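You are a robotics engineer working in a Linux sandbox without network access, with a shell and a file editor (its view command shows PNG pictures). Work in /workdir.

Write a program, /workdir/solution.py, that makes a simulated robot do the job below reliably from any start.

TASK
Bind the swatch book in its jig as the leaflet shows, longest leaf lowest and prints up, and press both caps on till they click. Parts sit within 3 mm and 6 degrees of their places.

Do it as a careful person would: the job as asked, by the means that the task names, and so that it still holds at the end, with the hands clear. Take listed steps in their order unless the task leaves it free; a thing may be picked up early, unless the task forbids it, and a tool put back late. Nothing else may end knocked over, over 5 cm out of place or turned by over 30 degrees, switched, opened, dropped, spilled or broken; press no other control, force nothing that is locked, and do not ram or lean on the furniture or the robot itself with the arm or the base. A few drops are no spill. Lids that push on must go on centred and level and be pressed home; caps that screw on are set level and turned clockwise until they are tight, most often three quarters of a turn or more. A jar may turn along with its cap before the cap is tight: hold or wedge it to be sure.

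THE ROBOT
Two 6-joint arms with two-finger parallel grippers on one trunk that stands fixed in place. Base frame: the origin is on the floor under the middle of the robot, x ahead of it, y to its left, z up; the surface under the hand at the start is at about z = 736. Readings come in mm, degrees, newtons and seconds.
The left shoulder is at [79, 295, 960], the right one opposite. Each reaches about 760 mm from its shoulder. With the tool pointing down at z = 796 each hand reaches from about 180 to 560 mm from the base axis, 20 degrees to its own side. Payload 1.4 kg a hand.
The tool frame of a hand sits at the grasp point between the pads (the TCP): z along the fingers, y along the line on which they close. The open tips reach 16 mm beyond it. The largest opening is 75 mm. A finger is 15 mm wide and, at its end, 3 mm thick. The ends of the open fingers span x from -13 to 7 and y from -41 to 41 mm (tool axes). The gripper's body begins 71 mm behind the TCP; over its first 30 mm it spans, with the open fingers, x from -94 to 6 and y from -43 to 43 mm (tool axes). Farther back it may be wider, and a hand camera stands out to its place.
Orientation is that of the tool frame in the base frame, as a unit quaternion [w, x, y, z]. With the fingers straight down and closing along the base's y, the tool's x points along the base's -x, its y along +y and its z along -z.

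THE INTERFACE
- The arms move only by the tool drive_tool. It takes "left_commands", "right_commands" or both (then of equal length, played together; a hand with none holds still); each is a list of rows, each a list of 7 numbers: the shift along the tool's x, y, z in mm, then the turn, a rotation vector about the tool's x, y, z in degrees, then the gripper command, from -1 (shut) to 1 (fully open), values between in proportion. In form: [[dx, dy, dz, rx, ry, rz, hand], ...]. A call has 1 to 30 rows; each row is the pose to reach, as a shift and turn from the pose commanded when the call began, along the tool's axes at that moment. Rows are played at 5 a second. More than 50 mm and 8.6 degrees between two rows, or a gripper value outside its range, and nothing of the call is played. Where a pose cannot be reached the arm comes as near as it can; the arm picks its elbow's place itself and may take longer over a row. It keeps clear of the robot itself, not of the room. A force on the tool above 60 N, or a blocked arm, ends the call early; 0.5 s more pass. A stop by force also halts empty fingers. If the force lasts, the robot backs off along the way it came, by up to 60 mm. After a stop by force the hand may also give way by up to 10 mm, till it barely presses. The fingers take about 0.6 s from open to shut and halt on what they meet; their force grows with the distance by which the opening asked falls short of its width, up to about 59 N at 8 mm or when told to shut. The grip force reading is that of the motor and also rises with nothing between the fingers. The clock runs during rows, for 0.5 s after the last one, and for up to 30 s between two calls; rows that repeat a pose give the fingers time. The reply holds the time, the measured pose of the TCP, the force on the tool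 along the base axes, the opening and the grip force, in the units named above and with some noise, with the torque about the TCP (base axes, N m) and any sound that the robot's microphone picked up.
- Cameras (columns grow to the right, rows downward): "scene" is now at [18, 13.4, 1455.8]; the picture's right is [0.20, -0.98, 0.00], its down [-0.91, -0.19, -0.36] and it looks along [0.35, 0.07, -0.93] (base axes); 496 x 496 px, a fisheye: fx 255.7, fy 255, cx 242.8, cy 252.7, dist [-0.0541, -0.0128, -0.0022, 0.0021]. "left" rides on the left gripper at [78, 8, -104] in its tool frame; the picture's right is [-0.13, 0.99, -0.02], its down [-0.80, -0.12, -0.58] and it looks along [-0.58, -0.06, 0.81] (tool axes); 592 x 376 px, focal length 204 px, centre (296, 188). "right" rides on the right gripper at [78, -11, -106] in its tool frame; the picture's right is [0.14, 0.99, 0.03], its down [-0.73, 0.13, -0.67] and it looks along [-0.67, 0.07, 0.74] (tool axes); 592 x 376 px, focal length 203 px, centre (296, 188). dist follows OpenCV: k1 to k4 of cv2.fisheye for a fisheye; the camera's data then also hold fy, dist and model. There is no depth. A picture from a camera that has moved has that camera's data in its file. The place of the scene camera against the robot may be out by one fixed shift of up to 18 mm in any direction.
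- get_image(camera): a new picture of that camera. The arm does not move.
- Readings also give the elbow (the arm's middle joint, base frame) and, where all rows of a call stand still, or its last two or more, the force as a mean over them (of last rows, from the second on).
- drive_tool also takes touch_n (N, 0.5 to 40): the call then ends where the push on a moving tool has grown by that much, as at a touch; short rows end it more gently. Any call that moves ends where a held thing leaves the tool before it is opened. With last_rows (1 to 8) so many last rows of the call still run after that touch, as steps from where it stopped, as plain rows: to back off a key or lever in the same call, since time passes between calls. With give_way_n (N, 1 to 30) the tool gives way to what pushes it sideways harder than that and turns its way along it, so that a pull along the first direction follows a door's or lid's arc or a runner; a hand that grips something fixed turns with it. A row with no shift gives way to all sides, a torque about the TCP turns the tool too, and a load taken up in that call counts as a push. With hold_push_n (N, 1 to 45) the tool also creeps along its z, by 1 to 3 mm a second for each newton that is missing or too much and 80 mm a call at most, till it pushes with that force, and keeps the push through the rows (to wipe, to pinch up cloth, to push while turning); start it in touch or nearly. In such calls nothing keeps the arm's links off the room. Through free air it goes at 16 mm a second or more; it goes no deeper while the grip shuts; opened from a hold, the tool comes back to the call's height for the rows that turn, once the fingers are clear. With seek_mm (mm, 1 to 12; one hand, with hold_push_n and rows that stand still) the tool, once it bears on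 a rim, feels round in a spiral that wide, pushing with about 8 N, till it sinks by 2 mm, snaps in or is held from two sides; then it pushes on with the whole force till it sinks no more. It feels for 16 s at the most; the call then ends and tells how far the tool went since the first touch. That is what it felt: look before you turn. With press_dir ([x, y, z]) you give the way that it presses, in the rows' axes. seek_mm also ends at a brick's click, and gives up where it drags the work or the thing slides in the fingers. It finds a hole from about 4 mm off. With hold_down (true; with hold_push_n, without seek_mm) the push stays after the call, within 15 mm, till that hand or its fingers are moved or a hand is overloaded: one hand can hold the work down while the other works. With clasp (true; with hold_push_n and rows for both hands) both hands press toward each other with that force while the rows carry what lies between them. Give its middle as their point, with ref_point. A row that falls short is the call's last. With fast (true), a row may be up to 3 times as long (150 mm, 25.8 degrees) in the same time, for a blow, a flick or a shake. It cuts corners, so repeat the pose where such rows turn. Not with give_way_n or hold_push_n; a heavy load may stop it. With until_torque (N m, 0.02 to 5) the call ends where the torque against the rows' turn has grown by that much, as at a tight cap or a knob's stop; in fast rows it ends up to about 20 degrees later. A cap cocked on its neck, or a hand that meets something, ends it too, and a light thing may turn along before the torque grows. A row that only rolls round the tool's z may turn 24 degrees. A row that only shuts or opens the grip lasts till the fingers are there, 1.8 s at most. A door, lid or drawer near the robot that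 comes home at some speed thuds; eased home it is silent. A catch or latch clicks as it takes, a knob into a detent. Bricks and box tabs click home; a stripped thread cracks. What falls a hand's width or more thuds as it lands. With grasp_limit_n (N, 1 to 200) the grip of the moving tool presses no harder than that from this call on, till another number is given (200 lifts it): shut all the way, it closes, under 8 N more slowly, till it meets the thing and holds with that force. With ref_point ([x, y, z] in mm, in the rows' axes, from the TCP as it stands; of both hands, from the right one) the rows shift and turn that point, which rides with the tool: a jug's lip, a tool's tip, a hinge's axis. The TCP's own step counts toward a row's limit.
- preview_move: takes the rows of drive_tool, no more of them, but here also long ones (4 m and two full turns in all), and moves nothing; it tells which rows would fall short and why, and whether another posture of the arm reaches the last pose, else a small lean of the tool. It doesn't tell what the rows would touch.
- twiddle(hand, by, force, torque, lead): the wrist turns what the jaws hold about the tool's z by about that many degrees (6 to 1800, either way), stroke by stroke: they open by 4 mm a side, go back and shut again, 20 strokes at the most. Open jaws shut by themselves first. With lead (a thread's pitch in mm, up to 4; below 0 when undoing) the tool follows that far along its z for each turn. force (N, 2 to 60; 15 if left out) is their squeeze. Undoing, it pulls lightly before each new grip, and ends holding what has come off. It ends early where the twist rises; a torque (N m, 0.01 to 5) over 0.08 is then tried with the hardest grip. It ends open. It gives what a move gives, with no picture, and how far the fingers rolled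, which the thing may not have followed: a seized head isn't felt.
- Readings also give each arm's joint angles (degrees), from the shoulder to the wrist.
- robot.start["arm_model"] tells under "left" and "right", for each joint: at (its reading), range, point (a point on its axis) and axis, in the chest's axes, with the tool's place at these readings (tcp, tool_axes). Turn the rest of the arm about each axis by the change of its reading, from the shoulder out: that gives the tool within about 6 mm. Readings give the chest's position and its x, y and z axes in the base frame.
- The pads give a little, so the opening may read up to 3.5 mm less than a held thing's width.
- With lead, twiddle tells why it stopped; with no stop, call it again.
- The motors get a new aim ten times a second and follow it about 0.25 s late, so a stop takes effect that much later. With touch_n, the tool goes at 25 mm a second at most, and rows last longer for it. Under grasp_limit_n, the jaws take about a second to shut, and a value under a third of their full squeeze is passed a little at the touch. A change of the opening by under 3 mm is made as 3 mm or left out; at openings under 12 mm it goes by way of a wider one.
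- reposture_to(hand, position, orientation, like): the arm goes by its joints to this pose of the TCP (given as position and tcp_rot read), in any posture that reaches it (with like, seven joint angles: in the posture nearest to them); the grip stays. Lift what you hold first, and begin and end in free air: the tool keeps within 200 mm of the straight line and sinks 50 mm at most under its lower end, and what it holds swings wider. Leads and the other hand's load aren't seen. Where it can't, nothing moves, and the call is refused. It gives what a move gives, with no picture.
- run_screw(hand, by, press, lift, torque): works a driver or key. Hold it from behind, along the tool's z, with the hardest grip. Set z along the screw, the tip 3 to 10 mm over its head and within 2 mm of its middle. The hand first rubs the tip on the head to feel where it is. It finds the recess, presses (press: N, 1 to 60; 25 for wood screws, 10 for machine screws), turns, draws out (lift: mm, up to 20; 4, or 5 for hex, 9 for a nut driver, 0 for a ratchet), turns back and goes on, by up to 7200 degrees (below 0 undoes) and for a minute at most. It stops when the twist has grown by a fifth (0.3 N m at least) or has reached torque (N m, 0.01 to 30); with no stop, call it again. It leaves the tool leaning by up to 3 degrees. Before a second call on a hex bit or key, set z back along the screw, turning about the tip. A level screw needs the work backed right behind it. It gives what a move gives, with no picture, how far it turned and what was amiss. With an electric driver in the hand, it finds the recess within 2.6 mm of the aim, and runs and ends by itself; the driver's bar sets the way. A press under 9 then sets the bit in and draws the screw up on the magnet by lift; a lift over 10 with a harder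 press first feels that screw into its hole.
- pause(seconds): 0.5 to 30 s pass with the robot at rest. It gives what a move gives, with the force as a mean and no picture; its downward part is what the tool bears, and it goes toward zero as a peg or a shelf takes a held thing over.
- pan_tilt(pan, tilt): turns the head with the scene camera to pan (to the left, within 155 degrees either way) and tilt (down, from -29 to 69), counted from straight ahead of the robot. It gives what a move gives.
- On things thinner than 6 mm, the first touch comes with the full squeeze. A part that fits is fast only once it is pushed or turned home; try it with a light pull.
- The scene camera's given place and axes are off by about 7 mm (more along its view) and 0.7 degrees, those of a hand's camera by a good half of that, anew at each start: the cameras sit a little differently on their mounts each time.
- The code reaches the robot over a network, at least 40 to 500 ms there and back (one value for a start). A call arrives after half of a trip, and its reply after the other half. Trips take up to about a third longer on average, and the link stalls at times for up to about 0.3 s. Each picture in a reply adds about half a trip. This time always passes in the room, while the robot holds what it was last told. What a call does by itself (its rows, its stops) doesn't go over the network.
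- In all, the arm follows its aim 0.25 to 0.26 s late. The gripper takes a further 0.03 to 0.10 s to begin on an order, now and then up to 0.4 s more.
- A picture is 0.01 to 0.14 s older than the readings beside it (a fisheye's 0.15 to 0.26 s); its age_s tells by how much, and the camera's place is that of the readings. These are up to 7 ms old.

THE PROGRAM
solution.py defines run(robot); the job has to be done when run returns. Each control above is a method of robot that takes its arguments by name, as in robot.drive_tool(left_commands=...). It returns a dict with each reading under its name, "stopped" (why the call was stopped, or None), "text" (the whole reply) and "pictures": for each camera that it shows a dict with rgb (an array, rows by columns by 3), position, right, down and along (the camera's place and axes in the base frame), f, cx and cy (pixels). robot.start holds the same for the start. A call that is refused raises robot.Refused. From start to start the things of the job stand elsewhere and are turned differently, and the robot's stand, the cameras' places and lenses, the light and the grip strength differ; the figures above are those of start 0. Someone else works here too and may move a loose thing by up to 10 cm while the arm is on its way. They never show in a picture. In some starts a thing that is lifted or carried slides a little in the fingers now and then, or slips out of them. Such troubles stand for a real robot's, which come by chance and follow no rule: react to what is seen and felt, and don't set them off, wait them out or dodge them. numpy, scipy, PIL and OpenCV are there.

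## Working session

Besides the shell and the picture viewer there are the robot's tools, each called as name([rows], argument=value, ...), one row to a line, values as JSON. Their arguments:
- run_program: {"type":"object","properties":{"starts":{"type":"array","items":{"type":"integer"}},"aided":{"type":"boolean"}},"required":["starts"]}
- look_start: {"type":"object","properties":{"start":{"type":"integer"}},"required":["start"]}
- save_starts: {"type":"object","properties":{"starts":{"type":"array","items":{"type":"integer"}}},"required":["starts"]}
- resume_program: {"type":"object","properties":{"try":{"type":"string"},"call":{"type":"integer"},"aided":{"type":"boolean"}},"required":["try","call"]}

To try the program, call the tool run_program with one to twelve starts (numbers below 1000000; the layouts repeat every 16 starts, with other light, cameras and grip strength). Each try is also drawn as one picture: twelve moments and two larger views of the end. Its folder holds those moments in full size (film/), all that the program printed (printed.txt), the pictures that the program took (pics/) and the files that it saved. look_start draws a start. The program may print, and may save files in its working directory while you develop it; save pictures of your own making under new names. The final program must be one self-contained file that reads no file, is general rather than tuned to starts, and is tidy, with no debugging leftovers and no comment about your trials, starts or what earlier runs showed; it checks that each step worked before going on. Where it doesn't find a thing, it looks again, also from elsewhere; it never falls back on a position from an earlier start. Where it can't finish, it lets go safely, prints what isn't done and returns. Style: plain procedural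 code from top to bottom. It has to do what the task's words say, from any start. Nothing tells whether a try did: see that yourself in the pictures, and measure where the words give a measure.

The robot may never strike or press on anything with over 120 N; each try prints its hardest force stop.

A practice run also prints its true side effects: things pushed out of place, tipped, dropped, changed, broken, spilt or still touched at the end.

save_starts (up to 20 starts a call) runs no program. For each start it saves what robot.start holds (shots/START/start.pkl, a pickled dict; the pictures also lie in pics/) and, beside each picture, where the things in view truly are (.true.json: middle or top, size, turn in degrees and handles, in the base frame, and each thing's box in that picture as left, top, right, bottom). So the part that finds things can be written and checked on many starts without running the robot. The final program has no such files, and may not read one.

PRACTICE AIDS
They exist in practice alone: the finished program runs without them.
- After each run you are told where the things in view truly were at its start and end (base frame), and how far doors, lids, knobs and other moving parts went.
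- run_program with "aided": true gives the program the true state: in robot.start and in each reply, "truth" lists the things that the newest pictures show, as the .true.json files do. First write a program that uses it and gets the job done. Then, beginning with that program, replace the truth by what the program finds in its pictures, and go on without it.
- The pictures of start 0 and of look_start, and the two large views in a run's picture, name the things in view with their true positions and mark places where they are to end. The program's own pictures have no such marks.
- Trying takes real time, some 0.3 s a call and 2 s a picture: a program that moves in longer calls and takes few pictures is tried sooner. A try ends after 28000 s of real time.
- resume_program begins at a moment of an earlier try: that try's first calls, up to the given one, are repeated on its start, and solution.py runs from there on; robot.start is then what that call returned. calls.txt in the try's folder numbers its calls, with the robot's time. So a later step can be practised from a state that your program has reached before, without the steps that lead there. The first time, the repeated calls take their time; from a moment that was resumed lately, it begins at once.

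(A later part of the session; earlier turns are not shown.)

View /workdir/pics/a.png

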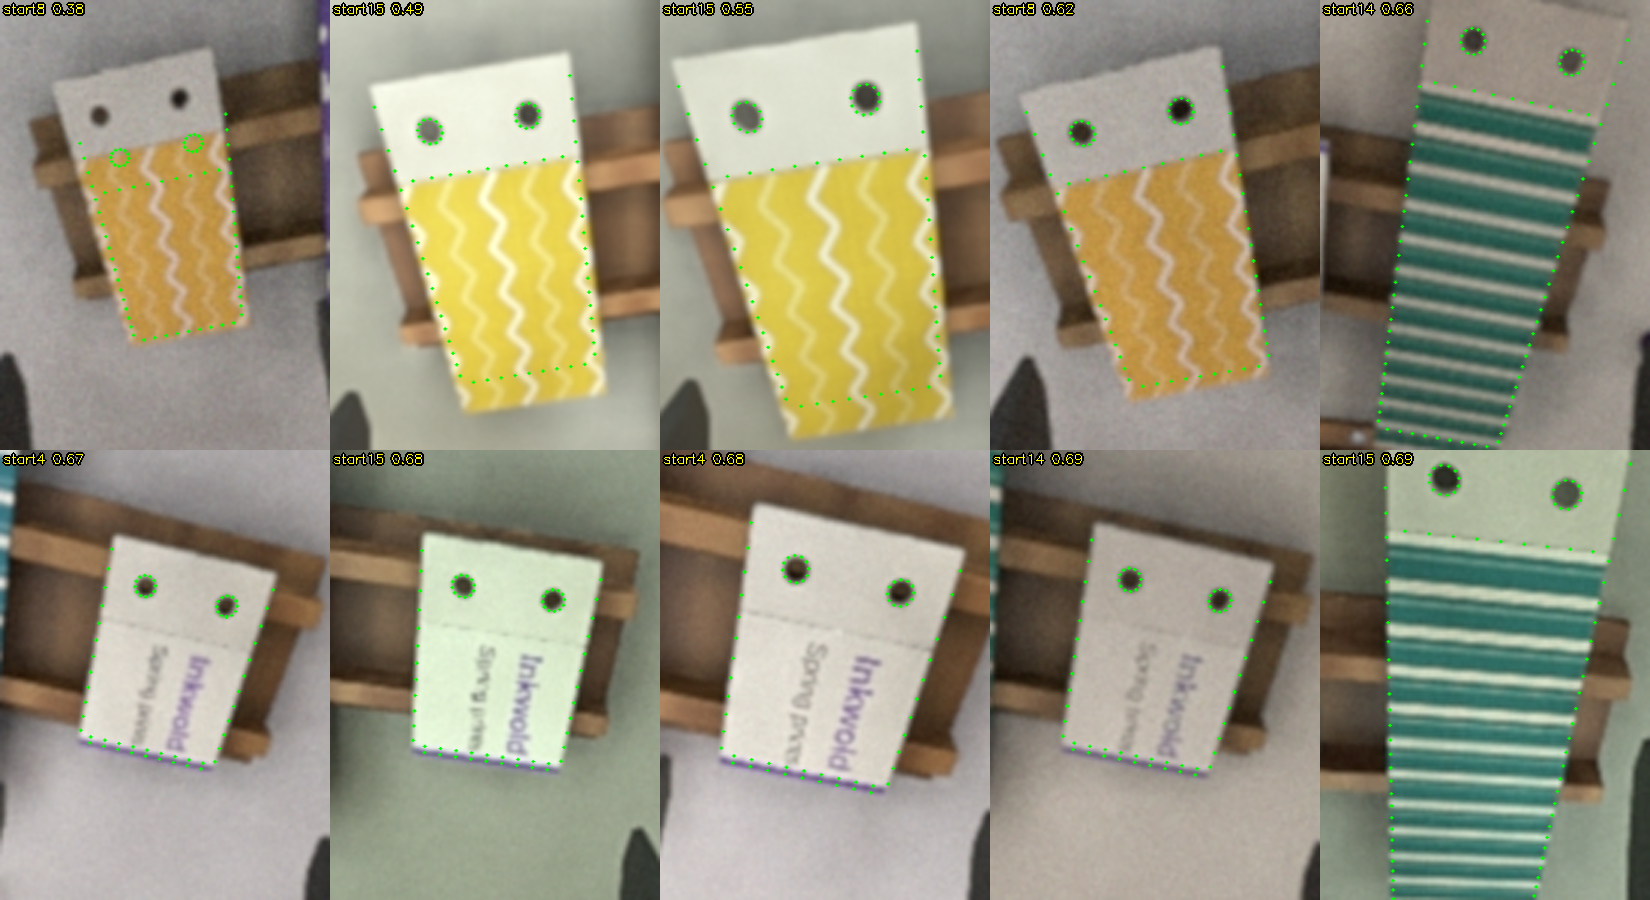

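```bash
cd /workdir && cat build.sh && cat dev/kin.py dev/vis.py
```

```text
#!/bin/bash
cd /workdir/dev; python3 - "$@" <<'P'
import sys
open('/workdir/solution.py','w').write('\n\n\n'.join(open(f+'.py').read().strip('\n') for f in ['kin','vis','things','move']+sys.argv[1:])+'\n')
P
python3 -m py_compile /workdir/solution.py
import itertools

import cv2
import numpy as np
from scipy.optimize import least_squares
from scipy.spatial.transform import Rotation

HANDS = ("left", "right")
SIDE = {"left": 1, "right": -1}
UP = np.array([0.0, 0.0, 1.0])

# ---------------------------------------------------------------- poses (4 x 4, mm, degrees)


def pose(shift=(0, 0, 0), turn=(0, 0, 0)):
    T = np.eye(4)
    T[:3, :3] = cv2.Rodrigues(np.radians(np.array(turn, float)))[0]
    T[:3, 3] = shift
    return T


def inv(T):
    return np.linalg.inv(T)


def put(T, points):
    return np.asarray(points, float) @ T[:3, :3].T + T[:3, 3]


def turn_of(T):
    return np.degrees(Rotation.from_matrix(T[:3, :3]).as_rotvec())


def heading_of(T):
    return np.degrees(np.arctan2(T[1, 0], T[0, 0]))


def norm(v):
    return float(np.linalg.norm(v))


# ---------------------------------------------------------------- the arms' geometry


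def arm_links(model, chest):
    point, axis = np.array(model["point"]), np.array(model["axis"])
    wrist = point[5] + axis[5] * (axis[5] @ (point[4] - point[5]))
    fore = point[4] - point[3]
    return {
        "base": np.array([*point[0, :2], point[1, 2]]) + chest,
        "offset": norm((point[1] - point[0])[:2]),
        "upper": norm(point[3] - point[1]),
        "fore": norm(fore),
        "bend": model["at"][1] + model["at"][3] - np.degrees(np.arccos(fore[2] / norm(fore))),
        "wrist": norm(wrist - point[4]),
        "tool": np.array(model["tool_axes"]) @ (model["tcp"] - wrist),
    }


def forward(arm, q):
    T = pose(arm["base"], (0, 0, q[0])) @ pose((arm["offset"], 0, 0), (0, q[1], 0))
    T = T @ pose((0, 0, arm["upper"]), (0, q[2] - arm["bend"], 0))
    T = T @ pose((0, 0, arm["fore"]), (0, q[3] + arm["bend"], 0))
    T = T @ pose((0, 0, arm["wrist"]), (q[4], 0, 0)) @ pose(turn=(0, 0, q[5]))
    return T @ pose(arm["tool"])


def joints_for(arm, T, error=0):
    """Joint readings for a tool pose, and how far (about degrees) it lies inside the arm's limits."""
    w = T[:3, 3] - T[:3, :3] @ arm["tool"] - arm["base"]
    swing = np.degrees(np.arctan2(w[1], w[0]))
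    M = pose(turn=(0, 0, -swing)) @ T
    pitch = np.arctan2(M[0, 2], M[2, 2]) % (2 * np.pi)
    lean, roll = np.degrees([np.arcsin(np.clip(-M[1, 2], -1, 1)), np.arctan2(M[1, 0], M[1, 1])])
    out = np.hypot(w[0], w[1]) - arm["offset"] - arm["wrist"] * np.sin(pitch)
    up = w[2] - arm["wrist"] * np.cos(pitch)
    a, b, span = arm["upper"], arm["fore"], np.hypot(out, up)
    elbow = np.arccos(np.clip((span**2 - a * a - b * b) / (2 * a * b), -1, 1))
    lift = np.arctan2(out, up) - np.arctan2(b * np.sin(elbow), a + b * np.cos(elbow))
    lift, elbow = np.degrees(lift), np.degrees(elbow) + arm["bend"]
    q = np.array([swing, lift, elbow, np.degrees(pitch) - lift - elbow, lean, roll]) - error
    room = min((a + b - span) / 3, (out - 110) / 3, 88 - abs(q[3]), 88 - abs(q[4]), 118 - abs(q[5]))
    return q, room
# ---------------------------------------------------------------- pictures

OPEN = 75.0
# Outline of a finger in the tool frame, y counted from its pad: the outer edge down to the tip, then the inner one.
FINGER = np.array([(6, 22.5, -50), (5.75, 7.35, -13.47), (5.52, 2.6, 13.86), (5.52, 0, 13.86), (-6.73, -0.39, 12.54),
                   (-44.8, 1.72, -30)])


def camera_pose(picture):
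    T = pose(picture["position"])
    T[:3, :3] = Rotation.from_matrix(np.column_stack([picture[k] for k in ("right", "down", "along")])).as_matrix()
    return T


def pixels(view, points):
    """Where points of the camera's frame lie in its picture."""
    if "dist" in view:
        r = np.hypot(points[..., 0], points[..., 1]) + 1e-9
        t = np.arctan2(r, points[..., 2])
        gain = t * (1 + sum(k * t ** (2 * i + 2) for i, k in enumerate(view["dist"]))) / r
    else:
        gain = 1 / np.maximum(points[..., 2], 1)
    centre = np.array([view["cx"], view["cy"]]) - 0.5
    return points[..., :2] * gain[..., None] * [view["f"], view.get("fy", view["f"])] + centre


def sample(image, uv, how=cv2.INTER_CUBIC):
    uv = np.clip(uv, -9, 999).astype(np.float32)
    return cv2.remap(image, uv[..., 0], uv[..., 1], how)


def ramp(value, zero, one):
    return np.clip((value - zero) / (one - zero), 0, 1)


def hide(mask, uv, margin=2):
    corners = [np.round(uv).astype(np.int32)]
    cv2.fillPoly(mask, corners, 0)
    cv2.polylines(mask, corners, True, 0, 2 * margin)


def beside_gripper(view, mount, width):
    """1 where a hand's camera sees past its own gripper."""
    mask = np.ones(view["rgb"].shape[:2], np.float32)
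    finger = np.vstack([[(6, 25, -66), (6, 25, -54)], FINGER, [(-85, 2, -75)]]) + [0, width / 2, 0]
    body = [(6, -75, -62), (6, 75, -62), (6, 75, -105), (6, -75, -105)]
    for outline in (finger, finger * [1, -1, 1], body):
        hide(mask, pixels(view, put(inv(mount), outline)))
    return mask


def plane_pixels(view, x, y, z):
    """Pixels of points of the base frame, and which of them the view shows."""
    points = put(inv(view["pose"]), np.dstack([x, y, z + 0 * x]))
    uv = pixels(view, points)
    return uv, sample(view["clear"], uv, cv2.INTER_NEAREST) * (points[..., 2] > 30)


def table_colour(view, table):
    uv, seen = plane_pixels(view, *np.meshgrid(np.arange(240, 700, 6.0), np.arange(-600, 600, 6.0)), table)
    rgb = sample(cv2.blur(view["rgb"], (3, 3)), uv)[seen > 0] + 1.0
    if len(rgb) < 200:
        rgb = view["rgb"][view["clear"] > 0] + 1.0
    pale = rgb.min(1) / rgb.max(1)
    rgb = rgb[pale >= min(0.62, np.median(pale))]
    return np.median(rgb[rgb.sum(1) >= 0.6 * np.percentile(rgb.sum(1), 90)], 0)


def likeness(view, kind):
    """How much (0 to 1) each pixel has this kind of colour."""
    hue, sat, val = cv2.split(cv2.cvtColor(cv2.GaussianBlur(view["colour"], (0, 0), 0.6), cv2.COLOR_RGB2HSV))
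    if kind in HUES:
        middle, spread, least_sat, least_val = HUES[kind]
        off = abs((hue - middle + 180) % 360 - 180)
        return (ramp(off, spread + 4, spread - 4) * ramp(sat, 0.7 * least_sat, 1.3 * least_sat)
                * ramp(val, 0.8 * least_val, 1.2 * least_val))
    if kind == "dark":
        return ramp(val, 0.62, 0.48) * ramp(sat * val, 0.17, 0.1)
    if kind == "pale":
        return ramp(val, 0.55, 0.75) * ramp(sat, 0.25, 0.15)
    if kind == "coloured":
        return 1 - likeness(view, "pale")
    grey = view["colour"].min(2)
    paper = cv2.morphologyEx(cv2.blur(grey, (2, 2)), cv2.MORPH_CLOSE, np.ones((5, 5) if "dist" in view else (15, 15)))
    return ramp(grey / (paper + 0.01), 0.95, 0.7) * ramp(paper, 0.75, 0.95)


# Hue, its spread, least saturation and least brightness, with the table taken as white.
HUES = {"purple": (266, 27, 0.22, 0.25), "teal": (183, 24, 0.22, 0.3), "red": (354, 21, 0.4, 0.4),
        "yellow": (52, 18, 0.42, 0.75), "wood": (28, 24, 0.2, 0.25)}


def soft(view, kind):
    return cv2.GaussianBlur(likeness(view, kind), (0, 0), 1)


def match(view, boxes, z, xs, ys, headings, step=2.5, count=1):
    """Best (score, pose) of a flat thing at height z. A box is: kind of colour, x from, x to, y from, y to, weight."""
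    x, y = np.meshgrid(np.arange(xs[0] - 150, xs[1] + 150, step), np.arange(ys[0] - 150, ys[1] + 150, step))
    uv, seen = plane_pixels(view, x, y, z)
    maps = {kind: (sample(likeness(view, kind), uv, cv2.INTER_LINEAR) * seen + 0.3 * (1 - seen)).astype(np.float32)
            for kind in {box[0] for box in boxes}}
    middle = (min(box[1] for box in boxes) + max(box[2] for box in boxes)) / 2
    n = int(max(np.hypot(abs(box[i] - middle), box[k]) for box in boxes for i in (1, 2) for k in (3, 4)) / step) + 1
    grid = np.dstack([*np.meshgrid(*[np.arange(-n, n + 1) * step] * 2), np.zeros((2 * n + 1,) * 2)])
    best, turn = np.full(x.shape, -9.0), np.zeros(x.shape)
    for heading in headings:
        u, v, _ = put(pose((middle, 0, 0), (0, 0, -heading)), grid).transpose(2, 0, 1)
        kernels = dict.fromkeys(maps, 0)
        for kind, x0, x1, y0, y1, weight in boxes:
            inside = ramp(np.minimum(u - x0, x1 - u), -step / 2, step / 2)
            inside = inside * ramp(np.minimum(v - y0, y1 - v), -step / 2, step / 2)
            kernels[kind] = kernels[kind] + weight * inside / inside.sum()
        score = sum(cv2.filter2D(maps[kind], -1, kernels[kind]) for kind in maps)
        turn[score > best] = heading
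        best = np.maximum(best, score)
    best[(x < xs[0]) | (x > xs[1]) | (y < ys[0]) | (y > ys[1])] = -9
    found = []
    for _ in range(count):
        i = np.unravel_index(best.argmax(), best.shape)
        found.append((best[i], pose((x[i], y[i], z), (0, 0, turn[i])) @ pose((-middle, 0, 0))))
        best[np.hypot(x - x[i], y - y[i]) < 25] = -9
    return found


def strokes(corners, length=6.0, trim=1.5):
    """A line through the corners, cut into short strokes (n x 2 x 3)."""
    parts = []
    for a, b in zip(np.array(corners, float), np.array(corners[1:], float)):
        span = norm(b - a)
        points = a + (b - a) * np.linspace(trim, span - trim, max(1, round(span / length)) + 1)[:, None] / span
        parts.append(np.stack([points[:-1], points[1:]], 1))
    return np.concatenate(parts)


def oblong(x0, x1, half, z=0.0):
    return np.array([(x1, half, z), (x1, -half, z), (x0, -half, z), (x0, half, z), (x1, half, z)])


def ring(x, y, z, radius, count=12):
    t = np.linspace(2 * np.pi, 0, count + 1)
    return np.column_stack([x + radius * np.cos(t), y + radius * np.sin(t), z + 0 * t])


def find_edges(image, clear, ends, reach):
    """For strokes in a picture: the edge point near each, the stroke's outward normal, and the edge's contrast."""
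    along = ends[:, 1] - ends[:, 0]
    normal = along[:, ::-1] * [1, -1] / (np.linalg.norm(along, axis=1)[:, None] + 1e-9)
    offsets = np.arange(-reach - 1, reach + 1.01, 0.25)
    line = ends[:, :1] + along[:, None] * np.linspace(0.07, 0.93, 7)[:, None]
    uv = (line[:, :, None] + normal[:, None, None] * offsets[:, None]).reshape(-1, len(offsets), 2)
    profile = sample(image, uv).reshape(len(ends), 7, len(offsets), -1).mean(1)
    seen = sample(clear, uv, cv2.INTER_NEAREST).reshape(len(ends), 7, -1).min(1)
    fall = profile[:, :-6] - profile[:, 6:]
    fall = fall[..., 0] if image.ndim == 2 else np.linalg.norm(fall, axis=2)
    before, here, after, offsets = fall[:, :-2], fall[:, 1:-1], fall[:, 2:], offsets[4:-4]
    score = here * (here >= before) * (here > after) * seen[:, :-8] * seen[:, 8:] * (1 - 0.4 * (offsets / reach) ** 2)
    i = np.arange(len(ends)), score.argmax(1)
    shift = offsets[i[1]] + 0.125 * (before[i] - after[i]) / np.minimum(before[i] - 2 * here[i] + after[i], -1e-6)
    good = score[i] > 0
    return ends.mean(1) + normal * (shift * good)[:, None], normal, here[i] * good


def fit(view, outline, spread, image, reaches, start=None, clear=None, contrast=0.12):
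    """Numbers x (near 0 by spread) that lay the strokes outline(x) on edges, and which strokes found theirs."""
    x = np.zeros(len(spread)) if start is None else start
    clear = view["clear"] if clear is None else clear
    for reach in reaches:
        point, normal, strength = find_edges(image, clear, pixels(view, outline(x)), reach)
        slack = 0.1 + 0.15 * reach
        gaps, *nudged = [((pixels(view, outline(x + step)).mean(1) - point) * normal).sum(1)
                         for step in [0, *np.diag(spread) / 1000]]
        slope, step = (np.array(nudged) - gaps).T * 1000, np.zeros(len(x))
        for width in (6 * slack, 3 * slack, 1.5 * slack, 1.5 * slack):
            weight = ramp(strength, contrast / 2, 2 * contrast) / np.hypot(1, (gaps + slope @ step) / width) / slack
            pull = slope.T * weight**2
            step = -np.linalg.solve(pull @ slope + np.eye(len(x)), pull @ gaps + x / spread)
        x, gaps = x + step * spread, gaps + slope @ step
    seen = sample(clear, pixels(view, outline(x)), cv2.INTER_NEAREST).min(1) > 0
    return x, np.where(seen, (abs(gaps) < 2 * slack) & (strength > contrast), np.nan)


def rim(T, edges, depth):
    """The top edges of a slab at T in the camera's frame; where a side face shows, its lower edge instead."""
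    along = edges[:, 1] - edges[:, 0]
    to_camera = inv(T)[:3, 3] - edges[:, 0]
    shows = along[:, 0] * to_camera[:, 1] > along[:, 1] * to_camera[:, 0]
    return edges - shows[:, None, None] * depth * UP


def fit_mount(views, mount):
    """Where a hand's camera truly sits on the tool, from the outline of the open fingers in its pictures."""
    edges = np.concatenate([strokes(FINGER[:3], 8, 2), strokes(FINGER[2:4], 8, 0.4), strokes(FINGER[3:5], 4, 2),
                            strokes(FINGER[4:], 8, 3)]) + [0, OPEN / 2, 0]
    edges = np.concatenate([edges[:, ::-1], edges * [1, -1, 1]])
    darkness = -np.mean([view["colour"].mean(2) for view in views], 0)
    x, found = fit(views[0], lambda x: put(inv(pose(x[:3]) @ mount @ pose(turn=x[3:])), edges),
                   np.array([3, 2, 4, 0.3, 0.3, 0.3]), darkness, (14, 8, 4, 3, 2, 2), clear=np.ones_like(darkness))
    return pose(x[:3]) @ mount @ pose(turn=x[3:]), np.mean(found)
```

```bash
cd /workdir && cat dev/things.py
```

```text
# ---------------------------------------------------------------- what the things look like

# The leaves in binding order: length, colour of the print. A leaf's frame lies on its upper face midway between the
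# holes, x toward the head. These are the measures at size 1; the size of the set is measured against the jig.
LEAVES = {"floral leaf": (215, "purple"), "striped leaf": (180, "teal"), "spotted leaf": (145, "red"),
          "zigzag leaf": (110, "yellow"), "title cover": (75, None)}
HEAD, HALF, THICK, HOLE_Y, HOLE_R = 13.0, 27.0, 3.9, 14.0, 3.5


def leaf_boxes(name, size):
    length, colour = LEAVES[name]
    tail = HEAD - length
    holes = [("ink", -3, 3, y - 3, y + 3, 0.12) for y in (-HOLE_Y, HOLE_Y)]
    if colour:
        boxes = [(colour, tail, -HEAD, -HALF, HALF, 1.2), (colour, tail, HEAD, HALF + 1, HALF + 10, -0.4),
                 (colour, tail, HEAD, -HALF - 10, -HALF - 1, -0.4), (colour, tail - 10, tail, -HALF, HALF, -0.2),
                 (colour, -HEAD, HEAD, -HALF, HALF, -0.2), ("pale", -HEAD, HEAD, -HALF, HALF, 0.1)]
    else:
        boxes = [("pale", tail, HEAD, -HALF, HALF, 0.5), ("coloured", tail + 6, HEAD - 4, 4 - HALF, HALF - 4, -1),
                 ("pale", tail, HEAD, HALF + 1, HALF + 9, -0.2), ("pale", tail, HEAD, -HALF - 9, -HALF - 1, -0.2),
                 ("purple", tail - 1, tail + 4, -HALF, HALF, 0.5), ("purple", tail - 14, tail - 4, -HALF, HALF, -1),
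                 ("purple", tail + 6, -19, -14, -6, 0.5), ("purple", tail + 6, HEAD, -3, HALF, -1),
                 ("ink", tail + 6, -19, -13, -7, 0.3), ("ink", tail + 6, -19, 2, 7, 0.2),
                 ("ink", tail + 8, -8, 11, 23, -0.4), ("ink", -11, 10, -8, 8, -0.3)]
    return [(kind, *(size * v for v in box), weight) for kind, *box, weight in boxes + holes]


def hole_strokes(size):
    return size * np.concatenate([strokes(ring(0, y, 0, HOLE_R)[::-1], trim=0) for y in (HOLE_Y, -HOLE_Y)])


def leaf_strokes(name, size):
    """The edges on a leaf's upper face; the rims of the holes come last."""
    length, colour = LEAVES[name]
    line = -HEAD if colour else HEAD - length + 2.7
    lines = [oblong(HEAD - length, HEAD, HALF), [(line, HALF, 0), (line, -HALF, 0)]]
    return np.concatenate([size * strokes(corners, 10) for corners in lines] + [hole_strokes(size)])


def fit_pose(view, T, edges, spread, image, reaches, start=None, **options):
    """Refine a thing's pose in the camera's frame. T is what is expected, give or take spread (mm and degrees)."""
    step = np.eye(4) if start is None else inv(T) @ start
    x, found = fit(view, lambda x: put(T @ pose(x[:3], x[3:]), edges), np.array(spread, float), image, reaches,
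                   np.r_[step[:3, 3], turn_of(step)], **options)
    return T @ pose(x[:3], x[3:]), found


def share(found, least=10):
    return np.nansum(found) / max(least, np.isfinite(found).sum())


def onto_holes(view, size, T, reach):
    """T (camera's frame) slid along the leaf to where two dark holes stand in plain paper."""
    grey = cv2.GaussianBlur(view["colour"].min(2), (0, 0), 1) * view["clear"]
    shifts = np.array([(x, y, 0) for x in range(-reach, reach + 1) for y in range(-reach // 2, reach // 2 + 1)])
    depths = []
    for y in (HOLE_Y, -HOLE_Y):
        points = size * np.vstack([ring(0, y, 0, 2.2, 5), ring(0, y, 0, 6.5), ring(0, y, 0, 9)])
        values = sample(grey, pixels(view, put(T, shifts[:, None] + points)))
        depths.append(np.sort(values[:, 6:], 1)[:, 2] - values[:, :5].mean(1))
    return T @ pose(shifts[(np.min(depths, 0) + 0.3 * np.max(depths, 0)).argmax()])


def fit_leaf(view, name, size, guess, reach, tilts=(0,)):
    """Pose of a leaf in the camera's frame, and how well (0 to 1) its outline and holes fit."""
    grey, edges, holes = view["colour"].min(2), leaf_strokes(name, size), hole_strokes(size)
    guess = onto_holes(view, size, guess, reach)
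    fits = []
    for roll, pitch in itertools.product(tilts, tilts):
        T = guess @ pose(turn=(roll, pitch, 0))
        T = fit_pose(view, T, holes, (3, 3, 6, 0.1, 0.1, 3), grey, (4, 2), contrast=0.08)[0]
        T, found = fit_pose(view, T, edges, (3, 3, 5, 1, 1, 2), view["colour"], (4, 2.5, 1.5), contrast=0.08)
        fits.append((T, 0.6 * share(found[:-24], 15) + 0.4 * share(found[-24:], 24) - np.hypot(roll, pitch) / 400))
        if fits[-1][1] > 0.92:
            break
    return max(fits, key=lambda fit: fit[1])


def spot_leaf(view, name, size, near, radius):
    """Pose (base frame) and fit of a leaf whose middle lies within radius of a place, as a hand's camera sees it."""
    x, y, z = near
    T = match(view, leaf_boxes(name, size), z, (x - radius, x + radius), (y - radius, y + radius),
              range(0, 360, 4), 2.0)[0][1]
    length, colour = LEAVES[name]
    about = pose((-size * (length if colour else length - 2 * HEAD), 0, 0), (0, 0, 180))
    for tilts in (0,), (0, 7, -7, 15, -15, 25, -25):
        fits = [fit_leaf(view, name, size, inv(view["pose"]) @ guess, 16, tilts) for guess in (T, T @ about)]
        seen, quality = max(fits, key=lambda fit: fit[1])
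        if quality > 0.88:
            break
    return view["pose"] @ seen, quality


# The jig's frame lies in the middle of its board's upper face, x toward the posts.
BOARD_X, BOARD_Y, BOARD_THICK, SCREW = 133.4, 45.5, 6.0, (126.5, 29.85, 0.5)
JIG_BOXES = [("dark", -105, 105, -27, 27, 1), ("dark", -138, 138, -46, 46, -0.7), ("wood", -138, 138, 33, 46, 0.5),
             ("wood", -138, 138, -46, -33, 0.5), ("wood", 122, 138, -46, 46, 0.25), ("wood", -138, -122, -46, 46, 0.25)]


def fit_jig(view, guess, spread, reaches=(), clear=None):
    """Pose of the jig in the camera's frame, from its board's outline and screws, and how well it fits."""
    edges = rim(guess, strokes(oblong(-BOARD_X, BOARD_X, BOARD_Y), 8, 3), BOARD_THICK)
    T = guess
    if reaches:
        T = fit_pose(view, guess, edges, spread, soft(view, "wood"), reaches, clear=clear)[0]
    screws = [strokes(ring(x * SCREW[0], y * SCREW[1], SCREW[2], 4), trim=0) for x in (1, -1) for y in (1, -1)]
    edges = np.concatenate([edges] + [screw for screw in screws if put(T, screw[0, 0])[2] < 260])
    T, found = fit_pose(view, guess, edges, spread, view["colour"], (3, 2, 1.5), T, clear=clear)
    return T, share(found, 20)


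# The back cover: half its length and width, its thickness; its posts' place from its middle and their height.
COVER_X, COVER_Y, COVER_THICK, POST_X, POST_TOP = 112.5, 30.0, 5.0, 96.0, 34.0


def fit_cover(view):
    """Pose of the back cover in the jig's frame, and its size."""
    edges = strokes(oblong(-COVER_X, COVER_X, COVER_Y), 10, 3)
    x, found = fit(view, lambda x: put(view["jig"] @ pose((x[0], x[1], 6), (0, 0, x[2])), (1 + x[3]) * edges),
                   np.array([8, 8, 4, 0.05]), soft(view, "dark"), (14, 8, 4, 3, 2))
    return pose((x[0], x[1], 0), (0, 0, x[2])), 1 + x[3], share(found)


def find_tip(views, point, reach):
    """The shiny tip of a post near a point of the jig's frame, and how much it stands out."""
    points = point + np.stack(np.meshgrid(*[np.arange(-r, r + 0.1, 0.2) for r in reach]), -1)
    points, shine = points.reshape(len(points), -1, 3), 0
    for view in views:
        grey, mm = view["colour"].min(2), view["f"] / put(view["jig"], point)[2]
        spots = (cv2.GaussianBlur(grey, (0, 0), 0.7 * mm) - cv2.GaussianBlur(grey, (0, 0), 1.2 * mm)) * view["clear"]
        shine = shine + sample(spots, pixels(view, put(view["jig"], points))) / len(views)
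    return points.reshape(-1, 3)[shine.argmax()], shine.max()


# A cap's frame lies in the middle of its mouth, z toward its domed top.
CAP_R, CAP_SIDE, CAP_TOP = 8.0, 12.0, 14.0
CAP_BOXES = [("purple", -7, 7, -7, 7, 1.3), ("purple", -24, 24, -24, 24, -2)]


def drum(T, radii, heights):
    """The silhouette of a round thing that stands at T in the camera's frame."""
    points = np.concatenate([ring(0, 0, z, radius, 16)[1:] for radius, z in zip(radii, heights)])
    seen = put(T, points)
    hull = cv2.convexHull((seen[:, :2] / seen[:, 2:]).astype(np.float32), returnPoints=False)[:, 0]
    return strokes(points[[*hull, hull[0]]], 4, 0)


def fit_cap(view, size, guess, spread, reaches):
    purple = soft(view, "purple")
    shape = [size * CAP_R] * 2, (0, size * CAP_SIDE)
    T = fit_pose(view, guess, drum(guess, *shape), spread, purple, reaches)[0]
    T, found = fit_pose(view, guess, drum(T, *shape), spread, view["colour"], (2, 1.5), T)
    return T, share(found) * sample(purple, pixels(view, put(T, [[(0, 0, size * CAP_SIDE)]])))[0, 0]


def spot_cap(view, size, near, radius):
    x, y, z = near
    T = match(view, CAP_BOXES, z + 8, (x - radius, x + radius), (y - radius, y + radius), [0], 1.5)[0][1]
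    seen, quality = fit_cap(view, size, inv(view["pose"]) @ T @ pose((0, 0, -8)), (9, 9, 4, 0.5, 0.5, 0.01), (6, 3))
    return view["pose"] @ seen, quality


def leaflet_outline(view, table, heading):
    """The part of the table's plane that the leaflet hides, found by its two small pictures of the bound book."""
    x, y = np.meshgrid(np.arange(350, 950, 3.0), np.arange(-500, 500, 3.0))
    uv, _ = plane_pixels(view, x, y, table)
    near = [cv2.dilate(cv2.blur(sample(likeness(view, kind), uv), (3, 3)), np.ones((13, 13))) for kind in ("red", "teal")]
    near = np.min(near, 0)
    points = np.dstack([x, y])[near > max(0.1, near.max() / 3)]
    if not len(points):
        return None
    spread, axes = np.linalg.eigh(np.cov(points.T, bias=True))
    if spread[1] > 30**2:
        heading = np.degrees(np.arctan2(*axes[::-1, 1])) % 180
    corners = strokes([(-135, 50, 0), (270, 50, 0), (400, -500, 0), (-220, -500, 0), (-135, 50, 0)], 50, 0)[:, 0]
    return put(pose((*(points.min(0) + points.max(0)) / 2, table), (0, 0, heading)), corners)
```

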